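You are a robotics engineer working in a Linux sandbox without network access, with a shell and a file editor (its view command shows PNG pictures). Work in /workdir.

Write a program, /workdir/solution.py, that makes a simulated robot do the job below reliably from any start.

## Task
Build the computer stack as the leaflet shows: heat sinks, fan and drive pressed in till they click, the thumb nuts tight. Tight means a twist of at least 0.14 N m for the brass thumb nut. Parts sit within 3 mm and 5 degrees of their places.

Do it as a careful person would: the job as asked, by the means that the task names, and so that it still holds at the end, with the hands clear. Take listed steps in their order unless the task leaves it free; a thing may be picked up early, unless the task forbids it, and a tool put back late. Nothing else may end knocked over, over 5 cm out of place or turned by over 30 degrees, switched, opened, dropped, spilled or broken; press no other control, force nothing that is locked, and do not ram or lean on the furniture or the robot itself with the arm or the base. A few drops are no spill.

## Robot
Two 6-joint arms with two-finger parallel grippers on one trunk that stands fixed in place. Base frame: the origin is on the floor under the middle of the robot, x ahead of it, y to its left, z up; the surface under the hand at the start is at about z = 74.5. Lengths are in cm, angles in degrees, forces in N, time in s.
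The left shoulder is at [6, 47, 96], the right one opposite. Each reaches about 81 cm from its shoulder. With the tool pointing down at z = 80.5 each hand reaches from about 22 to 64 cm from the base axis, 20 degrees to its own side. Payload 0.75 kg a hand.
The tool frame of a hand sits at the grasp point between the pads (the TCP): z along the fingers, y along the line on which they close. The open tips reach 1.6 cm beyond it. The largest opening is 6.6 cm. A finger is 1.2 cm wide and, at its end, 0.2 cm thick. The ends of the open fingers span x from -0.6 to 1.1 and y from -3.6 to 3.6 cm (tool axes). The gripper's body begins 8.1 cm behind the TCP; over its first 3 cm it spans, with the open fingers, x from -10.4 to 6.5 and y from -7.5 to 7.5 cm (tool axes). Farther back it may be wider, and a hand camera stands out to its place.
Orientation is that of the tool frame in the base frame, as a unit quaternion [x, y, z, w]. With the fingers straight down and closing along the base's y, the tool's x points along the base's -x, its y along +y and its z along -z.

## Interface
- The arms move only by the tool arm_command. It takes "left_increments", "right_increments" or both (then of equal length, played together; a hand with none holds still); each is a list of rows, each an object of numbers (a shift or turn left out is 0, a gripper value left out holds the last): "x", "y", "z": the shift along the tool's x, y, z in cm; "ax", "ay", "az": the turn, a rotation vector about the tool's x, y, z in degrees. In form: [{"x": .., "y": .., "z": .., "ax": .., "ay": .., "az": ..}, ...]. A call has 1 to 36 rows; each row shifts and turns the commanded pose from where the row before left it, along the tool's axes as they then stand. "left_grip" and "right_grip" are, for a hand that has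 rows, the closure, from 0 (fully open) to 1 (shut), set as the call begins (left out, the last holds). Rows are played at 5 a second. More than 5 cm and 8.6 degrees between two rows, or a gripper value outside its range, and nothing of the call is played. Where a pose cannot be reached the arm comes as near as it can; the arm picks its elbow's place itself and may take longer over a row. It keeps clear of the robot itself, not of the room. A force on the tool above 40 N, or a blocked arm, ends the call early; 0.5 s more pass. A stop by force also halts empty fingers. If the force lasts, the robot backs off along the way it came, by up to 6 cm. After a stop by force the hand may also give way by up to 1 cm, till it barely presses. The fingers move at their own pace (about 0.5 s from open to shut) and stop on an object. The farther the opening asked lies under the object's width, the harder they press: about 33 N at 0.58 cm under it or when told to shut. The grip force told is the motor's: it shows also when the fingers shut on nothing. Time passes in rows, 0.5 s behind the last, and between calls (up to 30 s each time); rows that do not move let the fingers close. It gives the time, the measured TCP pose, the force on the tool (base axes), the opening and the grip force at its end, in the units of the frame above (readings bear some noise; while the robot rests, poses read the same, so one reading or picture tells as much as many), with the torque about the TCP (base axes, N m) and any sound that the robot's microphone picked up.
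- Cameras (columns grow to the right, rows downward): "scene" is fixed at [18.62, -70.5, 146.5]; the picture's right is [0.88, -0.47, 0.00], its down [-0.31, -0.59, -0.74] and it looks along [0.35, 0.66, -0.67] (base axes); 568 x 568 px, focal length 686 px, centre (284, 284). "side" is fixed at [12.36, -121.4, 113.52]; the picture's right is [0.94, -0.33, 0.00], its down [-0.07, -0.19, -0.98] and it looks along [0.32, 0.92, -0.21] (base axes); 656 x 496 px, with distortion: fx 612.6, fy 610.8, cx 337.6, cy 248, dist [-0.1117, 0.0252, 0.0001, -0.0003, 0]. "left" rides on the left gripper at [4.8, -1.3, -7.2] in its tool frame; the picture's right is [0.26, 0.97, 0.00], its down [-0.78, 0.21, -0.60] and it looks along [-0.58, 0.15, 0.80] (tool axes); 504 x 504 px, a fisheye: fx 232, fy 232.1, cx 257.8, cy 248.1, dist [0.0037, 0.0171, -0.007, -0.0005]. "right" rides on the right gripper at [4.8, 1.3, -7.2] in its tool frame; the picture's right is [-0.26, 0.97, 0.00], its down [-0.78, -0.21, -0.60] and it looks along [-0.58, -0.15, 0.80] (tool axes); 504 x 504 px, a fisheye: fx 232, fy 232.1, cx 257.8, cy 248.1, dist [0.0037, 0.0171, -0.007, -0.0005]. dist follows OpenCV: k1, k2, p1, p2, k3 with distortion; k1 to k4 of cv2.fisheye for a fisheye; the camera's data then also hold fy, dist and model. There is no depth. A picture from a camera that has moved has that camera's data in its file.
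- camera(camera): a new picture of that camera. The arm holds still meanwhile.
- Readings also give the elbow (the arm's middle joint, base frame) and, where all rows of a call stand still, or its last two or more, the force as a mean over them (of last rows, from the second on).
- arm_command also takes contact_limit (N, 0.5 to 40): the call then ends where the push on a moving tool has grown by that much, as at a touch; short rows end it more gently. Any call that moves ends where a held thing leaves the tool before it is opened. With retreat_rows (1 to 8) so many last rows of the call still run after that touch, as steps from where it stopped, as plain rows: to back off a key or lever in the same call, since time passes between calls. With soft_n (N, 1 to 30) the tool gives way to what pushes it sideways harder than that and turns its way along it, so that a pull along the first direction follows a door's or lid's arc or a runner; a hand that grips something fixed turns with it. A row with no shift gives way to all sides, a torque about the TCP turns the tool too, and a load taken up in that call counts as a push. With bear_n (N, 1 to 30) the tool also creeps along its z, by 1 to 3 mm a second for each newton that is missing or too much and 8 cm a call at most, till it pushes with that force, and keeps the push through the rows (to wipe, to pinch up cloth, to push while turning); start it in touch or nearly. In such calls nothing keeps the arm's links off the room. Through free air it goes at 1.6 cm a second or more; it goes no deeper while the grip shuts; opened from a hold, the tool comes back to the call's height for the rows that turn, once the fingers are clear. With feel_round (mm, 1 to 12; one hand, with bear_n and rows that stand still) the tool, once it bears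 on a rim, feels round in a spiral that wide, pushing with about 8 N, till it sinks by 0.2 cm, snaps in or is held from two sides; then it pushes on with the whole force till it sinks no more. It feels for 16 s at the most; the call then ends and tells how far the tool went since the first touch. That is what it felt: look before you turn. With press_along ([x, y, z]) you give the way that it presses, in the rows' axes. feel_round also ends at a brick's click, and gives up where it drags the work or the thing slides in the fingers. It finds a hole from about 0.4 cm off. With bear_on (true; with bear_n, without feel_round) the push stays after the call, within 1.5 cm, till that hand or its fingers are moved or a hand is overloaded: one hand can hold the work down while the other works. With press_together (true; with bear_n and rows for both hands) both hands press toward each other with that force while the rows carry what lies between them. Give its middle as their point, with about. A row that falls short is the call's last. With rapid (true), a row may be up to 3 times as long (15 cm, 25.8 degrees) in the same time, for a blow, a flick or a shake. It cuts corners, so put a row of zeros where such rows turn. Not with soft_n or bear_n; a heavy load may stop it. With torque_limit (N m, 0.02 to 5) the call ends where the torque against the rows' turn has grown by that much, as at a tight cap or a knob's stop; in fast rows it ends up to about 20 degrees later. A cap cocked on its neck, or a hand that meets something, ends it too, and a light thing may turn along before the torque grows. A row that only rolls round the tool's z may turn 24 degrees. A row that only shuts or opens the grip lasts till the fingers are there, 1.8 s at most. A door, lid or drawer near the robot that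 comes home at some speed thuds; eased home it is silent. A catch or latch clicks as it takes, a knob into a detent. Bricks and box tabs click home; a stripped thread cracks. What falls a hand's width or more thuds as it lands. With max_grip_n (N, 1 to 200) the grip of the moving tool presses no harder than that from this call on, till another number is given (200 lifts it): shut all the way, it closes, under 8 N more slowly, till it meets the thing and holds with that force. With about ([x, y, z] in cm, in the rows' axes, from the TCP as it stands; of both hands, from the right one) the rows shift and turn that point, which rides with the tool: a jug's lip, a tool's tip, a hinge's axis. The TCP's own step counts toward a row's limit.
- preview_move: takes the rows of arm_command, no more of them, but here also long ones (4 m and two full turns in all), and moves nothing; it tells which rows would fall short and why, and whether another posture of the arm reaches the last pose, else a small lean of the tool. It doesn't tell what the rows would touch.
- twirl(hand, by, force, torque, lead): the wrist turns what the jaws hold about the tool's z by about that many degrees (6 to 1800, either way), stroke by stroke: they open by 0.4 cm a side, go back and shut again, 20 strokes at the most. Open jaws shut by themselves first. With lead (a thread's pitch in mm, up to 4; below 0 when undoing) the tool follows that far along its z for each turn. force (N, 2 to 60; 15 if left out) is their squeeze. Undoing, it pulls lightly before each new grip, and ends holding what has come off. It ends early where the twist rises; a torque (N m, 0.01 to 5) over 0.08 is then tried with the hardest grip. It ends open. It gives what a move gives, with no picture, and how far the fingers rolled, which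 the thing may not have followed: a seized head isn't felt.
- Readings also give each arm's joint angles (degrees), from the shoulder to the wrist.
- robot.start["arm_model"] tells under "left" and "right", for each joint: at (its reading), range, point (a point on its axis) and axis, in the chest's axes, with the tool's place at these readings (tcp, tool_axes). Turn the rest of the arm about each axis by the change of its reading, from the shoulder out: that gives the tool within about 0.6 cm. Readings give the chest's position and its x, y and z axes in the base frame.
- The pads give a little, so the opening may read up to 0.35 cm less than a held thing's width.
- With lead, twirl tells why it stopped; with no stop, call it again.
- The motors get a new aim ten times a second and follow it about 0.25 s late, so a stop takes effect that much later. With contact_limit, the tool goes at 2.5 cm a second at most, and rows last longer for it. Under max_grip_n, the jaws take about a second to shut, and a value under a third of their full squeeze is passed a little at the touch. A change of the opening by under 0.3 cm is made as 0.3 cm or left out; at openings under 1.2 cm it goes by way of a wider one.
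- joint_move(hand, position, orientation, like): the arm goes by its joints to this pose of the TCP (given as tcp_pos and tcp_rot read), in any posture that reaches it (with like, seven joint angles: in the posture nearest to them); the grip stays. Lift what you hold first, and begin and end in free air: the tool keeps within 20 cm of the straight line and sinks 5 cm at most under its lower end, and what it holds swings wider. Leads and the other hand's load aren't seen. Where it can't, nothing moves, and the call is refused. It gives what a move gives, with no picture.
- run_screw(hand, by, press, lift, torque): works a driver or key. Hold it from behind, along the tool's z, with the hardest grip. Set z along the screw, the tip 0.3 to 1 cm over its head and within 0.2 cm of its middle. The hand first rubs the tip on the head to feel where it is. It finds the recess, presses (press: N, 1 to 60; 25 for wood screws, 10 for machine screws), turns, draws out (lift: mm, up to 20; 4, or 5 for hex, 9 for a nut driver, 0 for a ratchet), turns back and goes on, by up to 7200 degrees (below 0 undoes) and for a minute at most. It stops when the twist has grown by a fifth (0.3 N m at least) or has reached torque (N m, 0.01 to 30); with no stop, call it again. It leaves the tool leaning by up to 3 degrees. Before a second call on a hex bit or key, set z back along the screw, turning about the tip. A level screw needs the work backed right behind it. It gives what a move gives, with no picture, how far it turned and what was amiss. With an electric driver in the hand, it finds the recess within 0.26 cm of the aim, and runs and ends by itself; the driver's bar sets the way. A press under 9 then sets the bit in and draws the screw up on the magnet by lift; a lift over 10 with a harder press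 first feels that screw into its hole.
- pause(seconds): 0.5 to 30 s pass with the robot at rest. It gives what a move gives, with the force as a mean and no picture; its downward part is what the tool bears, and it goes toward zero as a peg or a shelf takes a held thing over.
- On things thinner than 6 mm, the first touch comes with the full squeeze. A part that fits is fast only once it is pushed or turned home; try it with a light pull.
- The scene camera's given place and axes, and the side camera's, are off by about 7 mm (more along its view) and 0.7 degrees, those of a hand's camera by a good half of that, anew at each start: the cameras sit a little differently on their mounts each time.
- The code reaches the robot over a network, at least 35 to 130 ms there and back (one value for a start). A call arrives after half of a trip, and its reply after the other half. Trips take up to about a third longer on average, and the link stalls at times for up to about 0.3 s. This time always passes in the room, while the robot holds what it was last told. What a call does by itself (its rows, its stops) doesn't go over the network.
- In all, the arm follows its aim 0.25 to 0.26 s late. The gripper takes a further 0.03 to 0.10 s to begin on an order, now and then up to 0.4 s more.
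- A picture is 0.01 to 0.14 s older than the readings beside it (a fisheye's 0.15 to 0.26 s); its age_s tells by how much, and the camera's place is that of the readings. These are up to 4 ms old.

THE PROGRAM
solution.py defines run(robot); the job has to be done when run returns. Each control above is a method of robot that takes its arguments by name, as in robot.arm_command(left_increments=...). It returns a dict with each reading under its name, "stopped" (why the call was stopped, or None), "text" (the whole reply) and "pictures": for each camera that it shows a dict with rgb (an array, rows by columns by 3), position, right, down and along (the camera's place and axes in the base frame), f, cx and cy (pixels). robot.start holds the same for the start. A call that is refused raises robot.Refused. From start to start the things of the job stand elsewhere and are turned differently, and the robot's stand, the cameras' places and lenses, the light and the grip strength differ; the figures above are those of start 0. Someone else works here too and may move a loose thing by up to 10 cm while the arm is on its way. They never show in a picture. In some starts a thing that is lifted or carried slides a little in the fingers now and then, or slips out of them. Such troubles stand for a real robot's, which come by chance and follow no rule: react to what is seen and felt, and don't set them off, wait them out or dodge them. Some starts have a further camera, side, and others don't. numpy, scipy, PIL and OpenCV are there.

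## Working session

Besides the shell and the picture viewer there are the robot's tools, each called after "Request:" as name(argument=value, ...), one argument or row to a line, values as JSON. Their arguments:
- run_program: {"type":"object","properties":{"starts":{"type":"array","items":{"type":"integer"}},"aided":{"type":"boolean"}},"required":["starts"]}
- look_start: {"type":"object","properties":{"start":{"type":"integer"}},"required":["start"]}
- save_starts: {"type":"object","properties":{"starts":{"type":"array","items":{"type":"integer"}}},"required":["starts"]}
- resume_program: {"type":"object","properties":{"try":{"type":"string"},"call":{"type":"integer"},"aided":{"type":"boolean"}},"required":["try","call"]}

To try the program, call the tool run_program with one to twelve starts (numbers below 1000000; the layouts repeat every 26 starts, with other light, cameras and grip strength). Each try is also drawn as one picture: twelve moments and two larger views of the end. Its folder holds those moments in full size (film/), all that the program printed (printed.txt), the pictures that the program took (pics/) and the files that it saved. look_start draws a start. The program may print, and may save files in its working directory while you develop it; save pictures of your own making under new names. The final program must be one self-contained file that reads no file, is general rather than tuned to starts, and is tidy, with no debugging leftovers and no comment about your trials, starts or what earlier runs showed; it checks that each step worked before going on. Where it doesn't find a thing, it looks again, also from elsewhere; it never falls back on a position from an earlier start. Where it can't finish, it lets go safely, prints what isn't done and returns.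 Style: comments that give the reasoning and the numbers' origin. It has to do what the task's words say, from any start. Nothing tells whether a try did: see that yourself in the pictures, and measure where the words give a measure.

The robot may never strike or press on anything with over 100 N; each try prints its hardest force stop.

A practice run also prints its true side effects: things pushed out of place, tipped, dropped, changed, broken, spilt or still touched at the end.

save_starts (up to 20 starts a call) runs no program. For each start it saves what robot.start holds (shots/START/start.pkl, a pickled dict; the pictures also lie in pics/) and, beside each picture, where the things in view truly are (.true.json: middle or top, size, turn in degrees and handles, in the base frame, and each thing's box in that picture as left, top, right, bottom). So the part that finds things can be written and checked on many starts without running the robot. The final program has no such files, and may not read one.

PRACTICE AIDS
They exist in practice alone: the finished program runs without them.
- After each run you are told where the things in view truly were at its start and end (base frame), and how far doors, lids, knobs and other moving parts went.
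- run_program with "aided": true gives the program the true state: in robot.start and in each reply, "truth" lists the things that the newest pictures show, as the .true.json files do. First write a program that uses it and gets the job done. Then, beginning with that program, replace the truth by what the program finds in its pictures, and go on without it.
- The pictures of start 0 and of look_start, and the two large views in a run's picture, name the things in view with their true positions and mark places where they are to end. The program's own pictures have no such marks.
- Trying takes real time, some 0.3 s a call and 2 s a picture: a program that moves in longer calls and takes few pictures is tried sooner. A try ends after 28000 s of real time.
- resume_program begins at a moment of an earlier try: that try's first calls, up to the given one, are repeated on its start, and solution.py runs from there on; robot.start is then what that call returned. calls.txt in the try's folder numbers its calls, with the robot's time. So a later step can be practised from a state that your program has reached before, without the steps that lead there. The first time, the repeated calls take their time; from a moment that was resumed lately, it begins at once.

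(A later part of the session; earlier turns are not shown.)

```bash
        self.go(arm, grasp.tool, step=0.6, learn=0)
        before = arm.tool
        down = before[2, 3] - grasp.tool[2, 3] < 0.3
        if down:
            arm.grip(0)
        NOTE("closed", arm.opening, grasp.width, to_twist(inverse(before) @ arm.tool), down)  #DEV
        if not (down and 0.5 * grasp.width < arm.opening < grasp.width + 0.5):
            arm.grip(grasp.opening)
            thing.setbacks += 1
            self.recover(arm)
            raise Trouble(f"the fingers missed the {kind.name}")
        self.scene.map.remove(thing)
        arm.load = Load(thing, inverse(arm.tool) @ thing.pose, arm.opening)
        self.go(arm, shift(z=2.5) @ grasp.tool, step=1.2, learn=0)
        arm.load.inspect(self.look(arm))
        if kind is MAIN:
            # It may have been leaning on a part, and hiding it.
            self.hints |= {other: thing.middle for other in SMALL_PARTS if self.scene.lacks(other)}
        return arm

    def release(self, arm, opening, rise):
        """Takes the load off the arm's springs, opens the fingers and rises."""
        arm.move(arm.tool, learn=0)
        load, arm.load = arm.load, None
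        where = arm.tool
        arm.grip(min(opening, FULL_OPENING))
        arm.move(shift(z=rise) @ where, step=1.5, learn=0)
        return load and where @ load.pose

    def set_down(self, arm, keep_out=NOWHERE):
        """Stands the held thing on free table where the building arm can take it."""
        scene, load, seen = self.scene, arm.load, None
        for _ in range(3):
            spot = best_resting_place(scene, arm, keep_out) or best_resting_place(scene, arm)
            if spot is None:
                raise Trouble(f"there is no room to set the {load.kind.name} down")
            place = spot.tool @ load.pose
            if seen is not None and length((place - seen)[:3, 3]) < 3:
                break
            self.travel(arm, shift(z=3.6) @ spot.tool)
            view, seen = self.look(arm), place
            load.inspect(view)
            scene.update(view, search=True, reach=24)
        NOTE("rest", arm.hand, load.kind.name, place[:3, 3], spot.cost)  #DEV
        self.travel(arm, shift(z=3.6) @ spot.tool)
        self.go(arm, shift(z=0.6) @ spot.tool, step=1.5, learn=0.6)
        self.go(arm, shift(z=-0.05) @ spot.tool, step=0.3, learn=0)
        where = self.release(arm, spot.opening, 3.5)
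        thing = Thing(load.kind, load.model, pose(about_z(heading(where[:3, 0])),
                                                  (*where[:2, 3], TABLE)), True)
        scene.map.add(thing, spread([0.4, 0.4, 0.02], [0.2, 0.2, 6]))

    def relay(self, thing, keep_out):
        self.set_down(self.pick(thing, keep_out), keep_out)
E
cat > /tmp/e.py <<'E'
exec(open('/workdir/dev/ed.py').read())
edit('a_geometry',("def swing(a, b):",'''def turn_between(a, b):
    """The angle in degrees by which two poses are turned against each other."""
    return length(turn_vector(a[:3, :3].T @ b[:3, :3])) / DEG


def swing(a, b):'''))
between('h_plan','def best_grasp(','def seats(','''def favour(options, near):
    """Adds a cost for turning away from the pose near, if one is given."""
    for option in options:
        if near is not None:
            # The trace of the turn between them is 1 + 2 cos of its angle.
            option.cost += 8 * ((near[:3, :3] * option.tool[:3, :3]).sum() < 2.9)
        yield option


def best_grasp(scene, thing, keep_out=NOWHERE, but=(), also=(), near=None):
    """The best way to take a thing, or None. Other things may be thought away, or added."""
    arms, obstacles = scene.map.arms, Obstacles(scene, (thing, *but), also)
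    if thing.kind in BOARDS:
        options = board_grasps(thing, arms[0])
    else:
        options = part_grasps(thing, arms, *obstacles.spots(thing.kind, arms[0], keep_out))
    return best_option(favour(options, near), obstacles)


def best_resting_place(scene, arm, keep_out=NOWHERE):
    """The best way to set the held thing upright on free table, or None."""
    load, obstacles, here = arm.load, Obstacles(scene), arm.tool
    turned = [pose(about_z(yaw)) @ inverse(load.pose) for yaw in range(0, 360, 30)]
    spots = zip(*obstacles.spots(load.kind, scene.map.arms[0], keep_out))
    return best_option(
        favour((Option(arm, shift(*spot, TABLE) @ tool, arm.opening,
                       cost + length(spot - here[:2, 3]) / 15)
                for spot, cost in spots for tool in turned), None), obstacles)


''')
edit('h_plan',('''    return best_option(
        favour((Option(arm, shift(*spot, TABLE) @ tool, arm.opening,
                       cost + length(spot - here[:2, 3]) / 15)
                for spot, cost in spots for tool in turned), None), obstacles)
''','''    return best_option((Option(arm, shift(*spot, TABLE) @ tool, arm.opening,
                               cost + length(spot - arm_at) / 15)
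                        for spot, cost in spots for tool in turned), obstacles)
'''),("load, obstacles, here = arm.load, Obstacles(scene), arm.tool\n","load, obstacles, arm_at = arm.load, Obstacles(scene), arm.tool[:2, 3]\n"))
E
python3 /tmp/e.py
cat > src/j_job.py <<'E'
# ---------------------------------------------------------------------------
# The job
# ---------------------------------------------------------------------------

OVER_POSTS = POST_TOP + 1.3
CLEAR = TABLE + OVER_POSTS + TIP + 0.7   # a height of the TCP with the fingers over the stack
ROLL_RANGE = 160                         # degrees either way, 15 short of the last joint's stops
TIGHT = 0.2                              # N m; the task asks for 0.14


class Job(Hands):
    """Builds the stack step by step."""

    def __init__(self, robot):
        super().__init__(robot)
        self.snaps_before = 0

    def prepare(self):
        """Brings the frame within upright reach, where it shuts no far part off."""
        scene = self.scene
        for _ in range(20):
            frame = self.find(FRAME)
            grasps = {thing: best_grasp(scene, thing) for thing in scene.all_of(*SMALL_PARTS)}
            lanes = NOWHERE.copy()
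            for thing, grasp in grasps.items():
                freed = not grasp and best_grasp(scene, thing, but=[frame])
                if freed:
                    lanes |= lane(freed)
            pull, gaps = None, distances(lanes)
            if out_of_reach(frame.pose, self.builder) > 0.5 or in_lanes(frame.pose, gaps + 0.7):
                pull = plan_pull(scene, frame, gaps) or plan_pull(scene, frame, distances(NOWHERE))
            stack = finished_stack(pull.end if pull else frame.pose)
            first = (pull.parts if pull else []) + [
                thing for thing, grasp in grasps.items()
                if grasp and not best_grasp(scene, thing, but=[frame], also=[stack])]
            NOTE("prepare", pull and (pull.way, pull.cost), [part.kind.name for part in first], lanes.any(), out_of_reach(frame.pose, self.builder))  #DEV
            if first:
                self.relay(first[0], lanes | (distances(pull.swept if pull else NOWHERE) < 1))
            elif pull:
                self.pull(frame, pull)
            else:
                return

    def pull(self, frame, pull):
        """Pulls the frame by a post, 9 cm at the most, and looks where it has got to."""
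        arm, scene, grasp = self.builder, self.scene, pull.grasp
        self.take_turn(arm)
        hold = inverse(frame.pose) @ grasp.tool
        self.travel(arm, at_height(grasp.tool, CLEAR), grasp.opening)
        self.confirm_frame(self.look(arm), frame)
        tool = frame.pose @ hold
        self.go(arm, at_height(tool, TABLE + POST_TOP + TIP + 0.5), step=1.0, learn=0.6)
        self.go(arm, tool, step=1.5, learn=0)
        arm.grip(0)
        before = arm.tool
        if arm.opening > 0.15:
            arm.move(shift(*pull.way * min(1, 9 / length(pull.way))) @ tool, step=0.7, learn=0)
        gone = arm.tool[:3, 3] - before[:3, 3]
        self.release(arm, grasp.opening, CLEAR - tool[2, 3])
        frame.pose = pulled(frame.pose, apply(hold, (PAD_X, 0, TIP))[:2], gone * (1, 1, 0))
        scene.map.loosen(frame, spread([0.8, 0.8, 0], [0, 0, 7]))
        expected = frame.pose  #DEV
        self.confirm_frame(self.look_at(frame.middle), frame)
        NOTE("pulled", gone, to_twist(inverse(expected) @ frame.pose))  #DEV

    def confirm_frame(self, view, frame):
        if not self.scene.confirm(view, frame):
            self.hints[FRAME] = frame.middle
            raise Trouble("the frame isn't where it was")

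    def touched(self, frame):
        """The frame stands loose, so each touch may have shifted it a little."""
        self.scene.map.loosen(frame, spread([0.12, 0.12, 0], [0, 0, 0.8]))

    def fetch(self, kind):
        """Gets a part into the building hand, by way of the table where need be."""
        for _ in range(4):
            arm = self.pick(self.find(kind))
            if arm is self.builder and arm.load.sits_well:
                return
            self.set_down(arm)
        raise Trouble(f"the {kind.name} couldn't be taken upright")

    def sight(self, frame, seat):
        """Looks at the frame and the held part, and returns the tool's pose with that seated."""
        arm, view = self.builder, self.look(self.builder)
        self.scene.update(view, reach=24)
        if frame.misses or frame not in self.scene.map.things:
            self.hints[FRAME] = frame.middle
            raise Trouble("the frame isn't where it was")
        if not (arm.load.inspect(view) and arm.load.sits_well):
            raise Trouble(f"the {arm.load.kind.name} has slid in the fingers")
        return frame.pose @ seat @ inverse(arm.load.pose)

    def insert(self, frame, place, entry):
        """Lowers the held part into its place, and returns the tool's pose there."""
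        arm, kind = self.builder, self.builder.load.kind
        option = best_option(seats(arm, frame, place), Obstacles(self.scene), 200)
        if option is None:
            raise Trouble(f"the {kind.name} can't be brought to its place as it is held")
        NOTE("seat", kind.name, option.cost)  #DEV
        above, depth = shift(z=OVER_POSTS - place[2]), entry - place[2]
        lookout = above @ option.tool
        if kind in BOARDS:
            # A board hides what is under it, so the frame is looked at from beside it.
            lookout = min((shift(*side * lookout[:3, 1] * (1, 1, 0)) @ lookout
                           for side in (-11, 11)), key=lambda where: length(arm.wrist(where)))
        self.travel(arm, lookout)
        tool = self.sight(frame, option.seat)
        if kind is NUT:
            # It goes on with the wrist wound back, so that the first stroke is a long one.
            spin = pose(about_z(ROLL_RANGE - arm.posture(tool)[5] / DEG))
            option.seat = option.seat @ spin
            tool = frame.pose @ option.seat @ inverse(arm.load.pose)
        if kind in BOARDS or entry < POST_TOP:
            self.go(arm, above @ tool, step=2.5)
        for attempt in range(7):
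            if attempt or kind not in SPACERS:
                self.go(arm, shift(z=depth + 1.0) @ tool, step=1.5, learn=0.3 * (not attempt))
                tool = self.sight(frame, option.seat)
            # After two misses the aim circles round, in case the pictures mislead.
            aim = shift(*about_z(137 * attempt) @ (0.03 * attempt * (attempt > 1), 0, 0)) @ tool
            self.settle(arm, shift(z=depth + 0.25) @ aim, 0.07)
            if self.lower(aim, depth):
                return aim
            self.touched(frame)
        self.go(arm, shift(z=depth + 1.0) @ tool, step=1.5, learn=0)
        raise Trouble(f"the {kind.name} doesn't go into its place")

    def lower(self, tool, depth):
        """Goes down in stages, as long as the part follows. Returns whether it is down."""
        arm = self.builder
        # The tool ends up to 0.15 cm from its aim; a part that sits on a post's tip or on a
        # rim holds it at least 0.35 cm higher. A nut stops at the start of the thread.
        stages = [(depth - 0.9, 0.28), (depth - 1.6, 0.5), (0.05, 0.5)] if depth > 2 else [
            (0, 0.5 if arm.load.kind in (NUT, PANEL) else 0.3)]
        for height, allowed in stages:
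            self.go(arm, shift(z=height) @ tool, step=0.35 if height > depth - 1 else 0.9,
                    push=5 * (not height), learn=0)
            NOTE("gap", arm.load.kind.name, arm.tool[2, 3] - tool[2, 3] - height, allowed)  #DEV
            if arm.tool[2, 3] - tool[2, 3] > height + allowed:
                return False
        return True

    def put_in(self, index):
        """Fetches a step's part and leaves it in its place. A nut is given its first turn."""
        arm, (kind, place, entry) = self.builder, STEPS[index]
        frame = self.find(FRAME)
        self.fetch(kind)
        if frame not in self.scene.map.things:
            raise Trouble("the frame isn't where it was")
        self.snaps_before = self.link.snaps
        self.insert(frame, place, entry)
        self.touched(frame)
        self.scene.set_built(index + 1)
        if kind is NUT:
            arm.load = None
            self.stroke()
        self.release(arm, arm.opening + 1.0, CLEAR - arm.tool[2, 3])
        arm.grip(FULL_OPENING)

    def check_seat(self, index):
        """Looks whether a step's part sits in its place."""
        kind, place, _ = STEPS[index]
        frame = self.find(FRAME)
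        for yaw in (None, 0, 120, -120):
            view = self.look(self.builder) if yaw is None else self.look_at(frame.middle, yaw)
            if self.scene.confirm(view, frame):
                in_camera, others = inverse(view.camera) @ frame.pose, frame_model()
                for other, at, _ in STEPS[:index]:
                    others.include(other.model, *at, weight=0)
                fit = Fit(view.picture, kind.model, in_camera @ shift(*place), spread(0.15, 1.5),
                          [(others, in_camera)]).search()
                NOTE("check", kind.name, fit)  #DEV
                if fit.support > 0.35:
                    return
        NOTE("trouble", "unseen", kind.name)  #DEV

    def press_home(self, index):
        """Presses on a part's top with the shut fingers, ever harder, until it snaps."""
        arm, (kind, place, _), frame = self.builder, STEPS[index], self.find(FRAME)
        option = best_option(presses(arm, frame, np.add(place, kind.size[2] * UP)),
                             Obstacles(self.scene), 200)
        self.take_turn(arm)
        self.travel(arm, at_height(option.tool, CLEAR), 0)
        self.go(arm, shift(z=0.6) @ option.tool, step=1.5, learn=0.6)
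        for push in (12, 20, 26, 31, 36):
            done = arm.move(option.tool, step=0.3, push=push, learn=0)
            NOTE("gap", "press", arm.tool[2, 3] - option.tool[2, 3], push, arm.reading("force"))  #DEV
            if self.link.snaps > self.snaps_before or not done:
                break
        self.go(arm, at_height(option.tool, CLEAR), step=1.5, learn=0)
        self.touched(frame)
        if self.link.snaps == self.snaps_before:
            raise Trouble(f"the {kind.name} didn't click")

    def centre_on(self, nut, offset):
        """Winds the wrist back and brings the open fingers round a nut on its post.

        The nut comes to lie offset cm from the wrist's axis. Returns where it is.
        """
        arm = self.builder
        arm.move(arm.tool, learn=0)
        arm.roll(arm.reading("joint angles")[-1] - ROLL_RANGE, 23, opening=2.9)
        view = self.look(arm)
        fit = Fit(view.picture, NUT.model, inverse(view.camera) @ shift(*nut),
                  spread([0.2, 0.2, 0.1], 0.5)).search()
        NOTE("check", "nut", fit)  #DEV
        if fit.support > 0.33:
            nut = (view.camera @ fit.pose)[:3, 3]
        # The fingers' ends stay midway between the panel and the nut's top.
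        rotation = tool_rotation(heading(arm.tool[:3, 0]) + 180)
        tool = pose(rotation, nut + (0.55 + TIP) * UP - offset * rotation[:, 0])
        for _ in range(4):
            if length((arm.tool - tool)[:3, 3] * (1, 1, 0.7)) < 0.11:
                break
            arm.move(tool, step=0.7, learn=0.3)
        NOTE("centred", nut, apply(inverse(arm.tool), nut))  #DEV
        return nut

    def stroke(self):
        """Turns the nut as far as the wrist goes. Returns whether it ran freely all the way."""
        arm = self.builder
        done = arm.roll(arm.reading("joint angles")[-1] + ROLL_RANGE, 20, opening=0, feed=0.1,
                        torque_limit=0.1)
        NOTE("gap", "roll", arm.tool[:3, 3], arm.reading("joint angles")[-1], arm.reading("wrist_torque")[2], arm.opening)  #DEV
        return done

    def screw_down(self, index):
        """Runs a nut down, stroke by stroke, and tightens it."""
        arm, frame = self.builder, self.find(FRAME)
        nut = apply(frame.pose, STEPS[index][1]) + 0.25 * UP
        self.take_turn(arm)
        wound = arm.posture(pose(DOWN, nut + (0.55 + TIP) * UP))
        wound[5] = ROLL_RANGE * DEG
        tool = arm.forward(wound)[0]
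        self.travel(arm, at_height(tool, CLEAR), 2.9)
        self.go(arm, shift(z=1.0) @ tool, step=1.0, learn=0.6)
        for _ in range(12):
            nut = self.centre_on(nut, 0.06)
            if not self.stroke():
                nut = self.centre_on(nut, 0.3)
                if self.tighten():
                    break
            nut = nut - 0.045 * UP
        else:
            self.release(arm, 2.9, CLEAR - arm.tool[2, 3])
            raise Trouble("the thumb nut doesn't get tight")
        self.last_nut = nut  #DEV
        self.release(arm, 2.9, CLEAR - arm.tool[2, 3])
        self.scene.map.loosen(frame, NUDGE)
        arm.grip(FULL_OPENING)

    def tighten(self):
        """Turns slowly, with the nut in the pads' middle. Returns whether it resisted."""
        arm = self.builder
        return not arm.roll(45, 2.5, opening=0, torque_limit=TIGHT) and arm.opening > 1.5

    def do_step(self, index):
        kind = STEPS[index][0]
        if self.scene.built == index:
            if not index or out_of_reach(self.find(FRAME).pose, self.builder) > 1.5:
                self.prepare()
            self.put_in(index)
        self.check_seat(index)
        if kind in SNAPPING and self.link.snaps == self.snaps_before:
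            self.press_home(index)
        if kind is NUT:
            self.screw_down(index)
            self.check_seat(index)

    def empty_hands(self):
        for arm in self.arms:
            if arm.load:
                self.set_down(arm)

    def attempt(self, index):
        """Tries a step until it is done, six times at the most. Returns whether it is."""
        for _ in range(6):
            try:
                self.empty_hands()
                self.do_step(index)
                return True
            except Trouble as trouble:
                print(f"{STEPS[index][0].name}: {trouble}")
                NOTE("trouble", str(trouble))  #DEV
        return False

    def build(self, first=0):
        if not first:  #DEV
          self.wake(); self.survey()  #DEV
        for index in range(first, len(STEPS)):
            NOTE("step", self, index)  #DEV
            if not self.attempt(index):
                print("not done:", ", ".join(kind.name for kind, _, _ in STEPS[index:]))
                break
        self.empty_hands()
        self.park(self.active)


def run(robot):
    Job(robot).build()
E
python3 - <<'E'
p='/workdir/dev/harness.py'; s=open(p).read()
s=s.replace("built=getattr(job,'built',[])","built=sc.built,hints={k.name:v for k,v in job.hints.items()}").replace("    for i in st['built']: job.note_built(i)\n","    sc.set_built(st['built']); job.hints={K[k]:v for k,v in st['hints'].items()}\n").replace("    if tag=='trouble': print(line)\n","")
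open(p,'w').write(s)
E
cat > dev/sim.py <<'E'
# kinematic dry run of the planning on saved maps (/tmp/maps)
exec(open('/workdir/dev/core.py').read())
from multiprocessing import Pool
class Dry(Job):
    def __init__(s,name):
        st=pickle.load(open(f'/tmp/maps/{name}.pkl','rb')); r=Replay(name); r.Refused=KeyError
        super().__init__(r); s.out=[]; sc=s.scene; K={k.name:k for k in KINDS}; s.ims=[]
        for n,p,o,m,b in st['things']: sc.map.add(Thing(K[n],sc.models[K[n]],p,o),spread(.1,1))
        sc.floor=Floor.__new__(Floor); sc.floor.__dict__.update(st['floor'])
        class A(Arm):
            tool=property(lambda a:a.at); opening=property(lambda a:a.w)
        for a in s.arms: a.__class__=A; a.at=pose(DOWN,PARKING[a.hand]); a.w=6.6
    def follow_hints(s): pass
    def survey(s): raise KeyError
    def pick(s,t,keep_out=NOWHERE):
        g=s.plan_grasp(t,keep_out); a=g.arm; a.at,a.w=g.tool,g.width-.15
        a.load=Load(t,inverse(g.tool)@t.pose,a.w); s.scene.map.remove(t); lean=angle_between(g.tool[:3,2],-UP)
        if g.cost>3 or lean>5: s.out.append(f"{a.hand[0]}{t.kind.name[:2]}{lean:.0f}/{g.cost:.0f}")
        return a
    def set_down(s,a,keep_out=NOWHERE):
        sp=best_resting_place(s.scene,a,keep_out) or best_resting_place(s.scene,a)
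        if sp is None: s.out.append('NOROOM'); a.load=None; raise Trouble('no room')
        w=sp.tool@a.load.pose; s.scene.map.add(Thing(a.load.kind,a.load.model,w,True),spread(.1,1)); a.load=None; a.at=sp.tool; s.out[-1:]=[''.join(s.out[-1:])+f'>{sp.cost:.0f}']
    def pull(s,f,p):
        w=p.way*min(1,9/length(p.way)); f.pose=pulled(f.pose,apply(inverse(f.pose)@p.grasp.tool,(PAD_X,0,TIP))[:2],w); s.out.append(f'PULL{length(p.way):.0f}/{p.cost:.0f}')
    def do_step(s,i):
        kind,place,_=STEPS[i]
        if not i: s.ims.append(floor_im(s.scene)); s.prepare(); s.ims.append(floor_im(s.scene)); s.out.append('|')
        if s.scene.all_of(kind):
            s.fetch(kind); o=best_option(seats(s.builder,s.find(FRAME),place),Obstacles(s.scene),200); s.builder.load=None
            if o is None or o.cost>25: s.out.append(f'SEAT{i}:{o and round(o.cost)}')
        else: s.out.append(f'none{i}')
        s.scene.set_built(i+1)
def one(name):
    d=Dry(name); t0=time.time()
    for i in range(len(STEPS)):
        if not d.attempt(i): d.out.append(f'FAIL{i}'); d.scene.set_built(i+1)
    print(name,'%.0fs'%(time.time()-t0),' '.join(d.out),flush=True)
    return label(np.hstack([i[30:,60:] for i in d.ims[:2]]),name)
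names=sys.argv[1:] or sorted(os.path.basename(f)[:-4] for f in glob.glob('/tmp/maps/*.pkl'))
with Pool(2) as p: grid(p.map(one,names,1),3)
E
python3 dev/t4.py runs/019_* runs/013_* | cut -c1-130; python3 dev/sim.py
```

```text
50 t107 closed 1.49 1.40 [-0.04 -0.02 -0;72 t142 closed 2.48 2.60 [-0.08 -0.03  0;101 t188 closed 1.29 1.40 [ 0.05  0.09 -;117 t217 closed 1.29 1.40 [-0.08  0.06  ;146 t264 closed 1.25 1.40 [-0.07  0.04  ;162 t290 closed 1.25 1.40 [-0.16 -0.05  ;188 t327 closed 1.25 1.40 [0.03 0.02 0.0;209 t360 closed 1.25 1.40 [ 0.05 -0.    ;224 t379 closed 1.25 1.40 [-0.04 -0.01 -;245 t415 closed 1.25 1.40 [-0.07  0.06  ;260 t441 closed 1.25 1.40 [ 0.11 -0.13  ;287 t483 closed 1.25 1.40 [ 0.02 -0.02  ;019_start27 19s nuts 4 maxerr [0.84 0.22 0.1 ] OFF small heat sink yaw -17 tilt 0/0 dz -0.00 [(1.29, 'long sp'), (1.46, 'small h')
019_start26 19s nuts 4 maxerr [0.67 0.37 0.54] OFF add-on board yaw 0 tilt 2/0 dz 0.46; OFF top panel yaw 0 tilt 1/0 dz 0.54 [(1.3
019_start29 17s nuts 4 maxerr [0.78 0.34 0.58] OFF short spacer yaw 0 tilt 0/0 dz -0.58 [(1.41, 'long sp'), (1.43, 'thumb n'), (1.
019_start30 19s nuts 4 maxerr [0.57 0.18 0.17] MISSING fan [37.6, 21.0, 75.1] tilt 0 [(1.44, 'short s'), (1.52, 'short s'), (1.53,
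019_start31 20s nuts 4 maxerr [0.32 0.16 0.31] OFF top panel yaw 0 tilt 0/0 dz 0.31 [(1.5, 'short s'), (1.54, 'long sp'), (1.57, '
019_start32 17s nuts 4 maxerr [0.82 0.82 0.19] OFF small heat sink yaw -9 tilt 0/0 dz -0.01 [(1.4, 'long sp'), (1.48, 'short s'), 
019_start35 17s nuts 4 maxerr [0.27 0.54 0.05]  [(1.21, 'long sp'), (1.44, 'long sp'), (1.61, 'thumb n')]
019_start33 17s nuts 4 maxerr [0.49 0.22 0.12]  [(1.56, 'thumb n'), (1.6, 'short s'), (1.61, 'long sp')]
019_start36 18s nuts 4 maxerr [0.98 0.76 0.43] OFF add-on board yaw 0 tilt 1/0 dz 0.35; OFF top panel yaw 0 tilt 1/0 dz 0.43 [(1.3
019_start37 19s nuts 4 maxerr [0.36 0.2  0.21] MISSING fan [26.8, 13.7, 75.1] tilt 0 [(1.45, 'thumb n'), (1.52, 'small h'), (1.53,
013_start17 19s nuts 4 maxerr [0.48 0.31 0.14]  [(1.37, 'long sp'), (1.45, 'thumb n'), (1.46, 'short s')]
013_start2 23s nuts 4 maxerr [0.64 0.41 0.31] OFF main board yaw -0 tilt 1/0 dz 0.31; OFF top panel yaw -0 tilt 1/0 dz 0.27 [(1.25
013_start21 16s nuts 4 maxerr [0.79 0.37 0.07] OFF small heat sink yaw 5 tilt 0/0 dz 0.00 [(1.46, 'thumb n'), (1.46, 'thumb n'), (
013_start17 46s lsh38/16>2 PULL6/3 | rla0/7>3 lsm8/7>1 rlo8/7>2 rlo38/10>3 rlo44/11>3 rfa0/8>4 rdr0/7>2 SEAT9:46 rsh0/6>1 rsh0/6>1 rsh10/12>2 rth0/6>0 rth0/6>2 rth0/6>2 rth0/6>2
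thumb nut: the thumb nut can't be reached
thumb nut: the thumb nut can't be reached
thumb nut: the thumb nut can't be reached
thumb nut: the thumb nut can't be reached
thumb nut: the thumb nut can't be reached
thumb nut: the thumb nut can't be reached
thumb nut: the thumb nut can't be reached
thumb nut: the thumb nut can't be reached
thumb nut: the thumb nut can't be reached
thumb nut: the thumb nut can't be reached
thumb nut: the thumb nut can't be reached
thumb nut: the thumb nut can't be reached
013_start2 50s >1 PULL10/6 | rlo0/6>0 llo28/9>1 ldr38/14>2 rsh8/7>2 lsh32/9>2 rsh40/10>1 lth8/7>0 FAIL17 FAIL18
thumb nut: the thumb nut can't be reached
thumb nut: the thumb nut can't be reached
thumb nut: the thumb nut can't be reached
thumb nut: the thumb nut can't be reached
thumb nut: the thumb nut can't be reached
thumb nut: the thumb nut can't be reached
thumb nut: the thumb nut can't be reached
thumb nut: the thumb nut can't be reached
thumb nut: the thumb nut can't be reached
thumb nut: the thumb nut can't be reached
thumb nut: the thumb nut can't be reached
thumb nut: the thumb nut can't be reached
013_start21 61s ldr32/11>2 llo38/10>2 PULL4/2 | rsm0/6>2 rlo0/6>0 llo14/7>1 rlo20/8>2 SEAT9:46 rsh0/6>1 rsh0/6>1 rsh0/6>1 rsh26/9>2 FAIL17 FAIL18
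long spacer: the long spacer can't be reached
long spacer: the long spacer can't be reached
long spacer: the long spacer can't be reached
long spacer: the long spacer can't be reached
long spacer: the long spacer can't be reached
long spacer: the long spacer can't be reached
long spacer: the long spacer can't be reached
long spacer: the long spacer can't be reached
long spacer: the long spacer can't be reached
long spacer: the long spacer can't be reached
long spacer: the long spacer can't be reached
long spacer: the long spacer can't be reached
019_start26 65s >1>1 PULL18/13 PULL9/5 | rla0/6>1 rsm0/6>2 SEAT2:46 rlo10/7>3 llo32/9>2 FAIL5 FAIL6 SEAT7:None rdr0/6>0 SEAT9:46 rsh0/6>2 rsh0/6>2 rsh8/7>2 lto6/4 rth0/6>1 rth0/6>2 rth0/6>2
short spacer: the short spacer can't be reached
short spacer: the short spacer can't be reached
short spacer: the short spacer can't be reached
short spacer: the short spacer can't be reached
short spacer: the short spacer can't be reached
short spacer: the short spacer can't be reached
019_start29 58s >1 PULL12/7 PULL2/1 | llo38/10>2 SEAT9:46 rsh0/6>1 rsh14/30>1 FAIL13 rth0/6>1
long spacer: the long spacer can't be reached
long spacer: the long spacer can't be reached
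long spacer: the long spacer can't be reached
long spacer: the long spacer can't be reached
long spacer: the long spacer can't be reached
long spacer: the long spacer can't be reached
019_start27 69s >2 llo8/7>2>1>2 PULL17/11 PULL8/4 | rsm20/10>3 rlo0/7>2 rlo0/7>1 FAIL6 SEAT9:46 rsh0/7>2 lsh32/9>1 rth38/10>2
019_start30 34s PULL10/7 | lma29/5 lla8/7>1 rsm8/7>2 rlo8/7>2 rlo20/8>2 llo20/8>1 none8 SEAT9:46 rsh8/7>2 rsh8/7>2 rsh10/7>3 rth0/6>0 rth0/6>1 rth32/11>1
short spacer: the short spacer can't be reached
short spacer: the short spacer can't be reached
short spacer: the short spacer can't be reached
short spacer: the short spacer can't be reached
short spacer: the short spacer can't be reached
short spacer: the short spacer can't be reached
short spacer: the short spacer can't be reached
short spacer: the short spacer can't be reached
short spacer: the short spacer can't be reached
short spacer: the short spacer can't be reached
short spacer: the short spacer can't be reached
short spacer: the short spacer can't be reached
019_start31 72s >1 ldr8/8>3 PULL18/10 PULL7/4 | rsm8/7>2 rlo10/7>2 llo26/9>1 rlo32/9>2 rsh0/6>1 FAIL12 FAIL13 rth0/6>1 rth0/6>0 rth0/6>1 rth0/6>0
short spacer: the short spacer can't be reached
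short spacer: the short spacer can't be reached
short spacer: the short spacer can't be reached
short spacer: the short spacer can't be reached
short spacer: the short spacer can't be reached
short spacer: the short spacer can't be reached
thumb nut: the thumb nut can't be reached
thumb nut: the thumb nut can't be reached
thumb nut: the thumb nut can't be reached
thumb nut: the thumb nut can't be reached
thumb nut: the thumb nut can't be reached
thumb nut: the thumb nut can't be reached
019_start32 43s PULL12/6 PULL2/1 | lma9/1 SEAT0:None rla0/6>1 rsm0/6>2 rlo0/6>0 llo8/7>1 llo38/10>2 rlo38/10>2 rsh10/7>2 rsh20/8>1 FAIL13 rth0/6>1 rth20/8>2 FAIL18
short spacer: the short spacer can't be reached
short spacer: the short spacer can't be reached
short spacer: the short spacer can't be reached
short spacer: the short spacer can't be reached
short spacer: the short spacer can't be reached
short spacer: the short spacer can't be reached
top panel: the top panel can't be reached
top panel: the top panel can't be reached
top panel: the top panel can't be reached
top panel: the top panel can't be reached
top panel: the top panel can't be reached
top panel: the top panel can't be reached
019_start33 43s PULL7/4 | lma16/1 rlo0/6>1 rlo1/6>2 SEAT9:46 rsh0/6>1 lsh32/9>1 FAIL13 FAIL14 rth0/6>2 rth0/6>1 rth0/7>2 rth26/9>3
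long spacer: the long spacer can't be reached
long spacer: the long spacer can't be reached
long spacer: the long spacer can't be reached
long spacer: the long spacer can't be reached
long spacer: the long spacer can't be reached
long spacer: the long spacer can't be reached
fan: the fan can't be reached
fan: the fan can't be reached
fan: the fan can't be reached
fan: the fan can't be reached
fan: the fan can't be reached
fan: the fan can't be reached
019_start35 44s >1 PULL8/4 | rsm0/6>1 rlo0/6>1 rlo0/6>1 llo8/7>0 FAIL6 FAIL8 rsh0/6>1 rsh2/6>1 rsh8/7>2 rsh32/9>2 rth0/6>1 rth0/6>0
small heat sink: the small heat sink can't be reached
small heat sink: the small heat sink can't be reached
small heat sink: the small heat sink can't be reached
small heat sink: the small heat sink can't be reached
small heat sink: the small heat sink can't be reached
small heat sink: the small heat sink can't be reached
short spacer: the short spacer can't be reached
short spacer: the short spacer can't be reached
short spacer: the short spacer can't be reached
short spacer: the short spacer can't be reached
short spacer: the short spacer can't be reached
short spacer: the short spacer can't be reached
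019_start36 36s | lla10/7>0 FAIL2 rlo32/9>2 rsh10/7>2 FAIL13 lth8/7>0 lth10/7>1 rth20/8>2
long spacer: the long spacer can't be reached
long spacer: the long spacer can't be reached
long spacer: the long spacer can't be reached
long spacer: the long spacer can't be reached
long spacer: the long spacer can't be reached
long spacer: the long spacer can't be reached
long spacer: the long spacer can't be reached
long spacer: the long spacer can't be reached
long spacer: the long spacer can't be reached
long spacer: the long spacer can't be reached
long spacer: the long spacer can't be reached
long spacer: the long spacer can't be reached
019_start37 47s PULL3/2 | lma31/2 rla0/6>1 rsm0/6>2 rlo0/6>1 rlo32/9>2 FAIL5 FAIL6 none8 ldr26/9>1 SEAT9:46 rsh0/6>0 rsh0/6>1 lsh26/9>1 rth0/6>1 rth0/6>2 rth0/6>1 rth20/8>2
```

```bash
cd /workdir; wc -l src/*.py dev/*.py; ls runs | tail -30
```

```text
   102 src/a_geometry.py
   378 src/b_picture.py
   190 src/c_models.py
   240 src/d_arm.py
   153 src/e_map.py
   225 src/f_finder.py
   248 src/g_scene.py
   294 src/h_plan.py
   244 src/i_hands.py
   302 src/j_job.py
    17 dev/an1.py
    15 dev/an10.py
    31 dev/an11.py
    14 dev/an12.py
    27 dev/an9.py
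    33 dev/an9b.py
    81 dev/core.py
     8 dev/ed.py
     7 dev/fm.py
    29 dev/geo.py
    47 dev/geo_boards.py
    53 dev/geo_finger.py
    24 dev/geo_frame.py
    56 dev/harness.py
    11 dev/lay.py
    17 dev/nut.py
    19 dev/nut2.py
    12 dev/ov.py
    47 dev/pnp0.py
     7 dev/prof.py
    11 dev/pv.py
    14 dev/rec.py
     9 dev/rect.py
    10 dev/show.py
    41 dev/sim.py
    17 dev/st.py
    25 dev/t1.py
    31 dev/t2.py
    13 dev/t3.py
    10 dev/t4.py
    19 dev/tr.py
    87 dev/xlib.py
    11 dev/zoom.py
  3229 total
010_start10
011_start10
012_start0
012_start1
012_start14
012_start19
012_start22
012_start46
012_start7
012_start70
013_start17
013_start2
013_start21
014_start21
015_start21
016_start21
017_start21
018_start21
019_start26
019_start27
019_start28
019_start29
019_start30
019_start31
019_start32
019_start33
019_start34
019_start35
019_start36
019_start37
```

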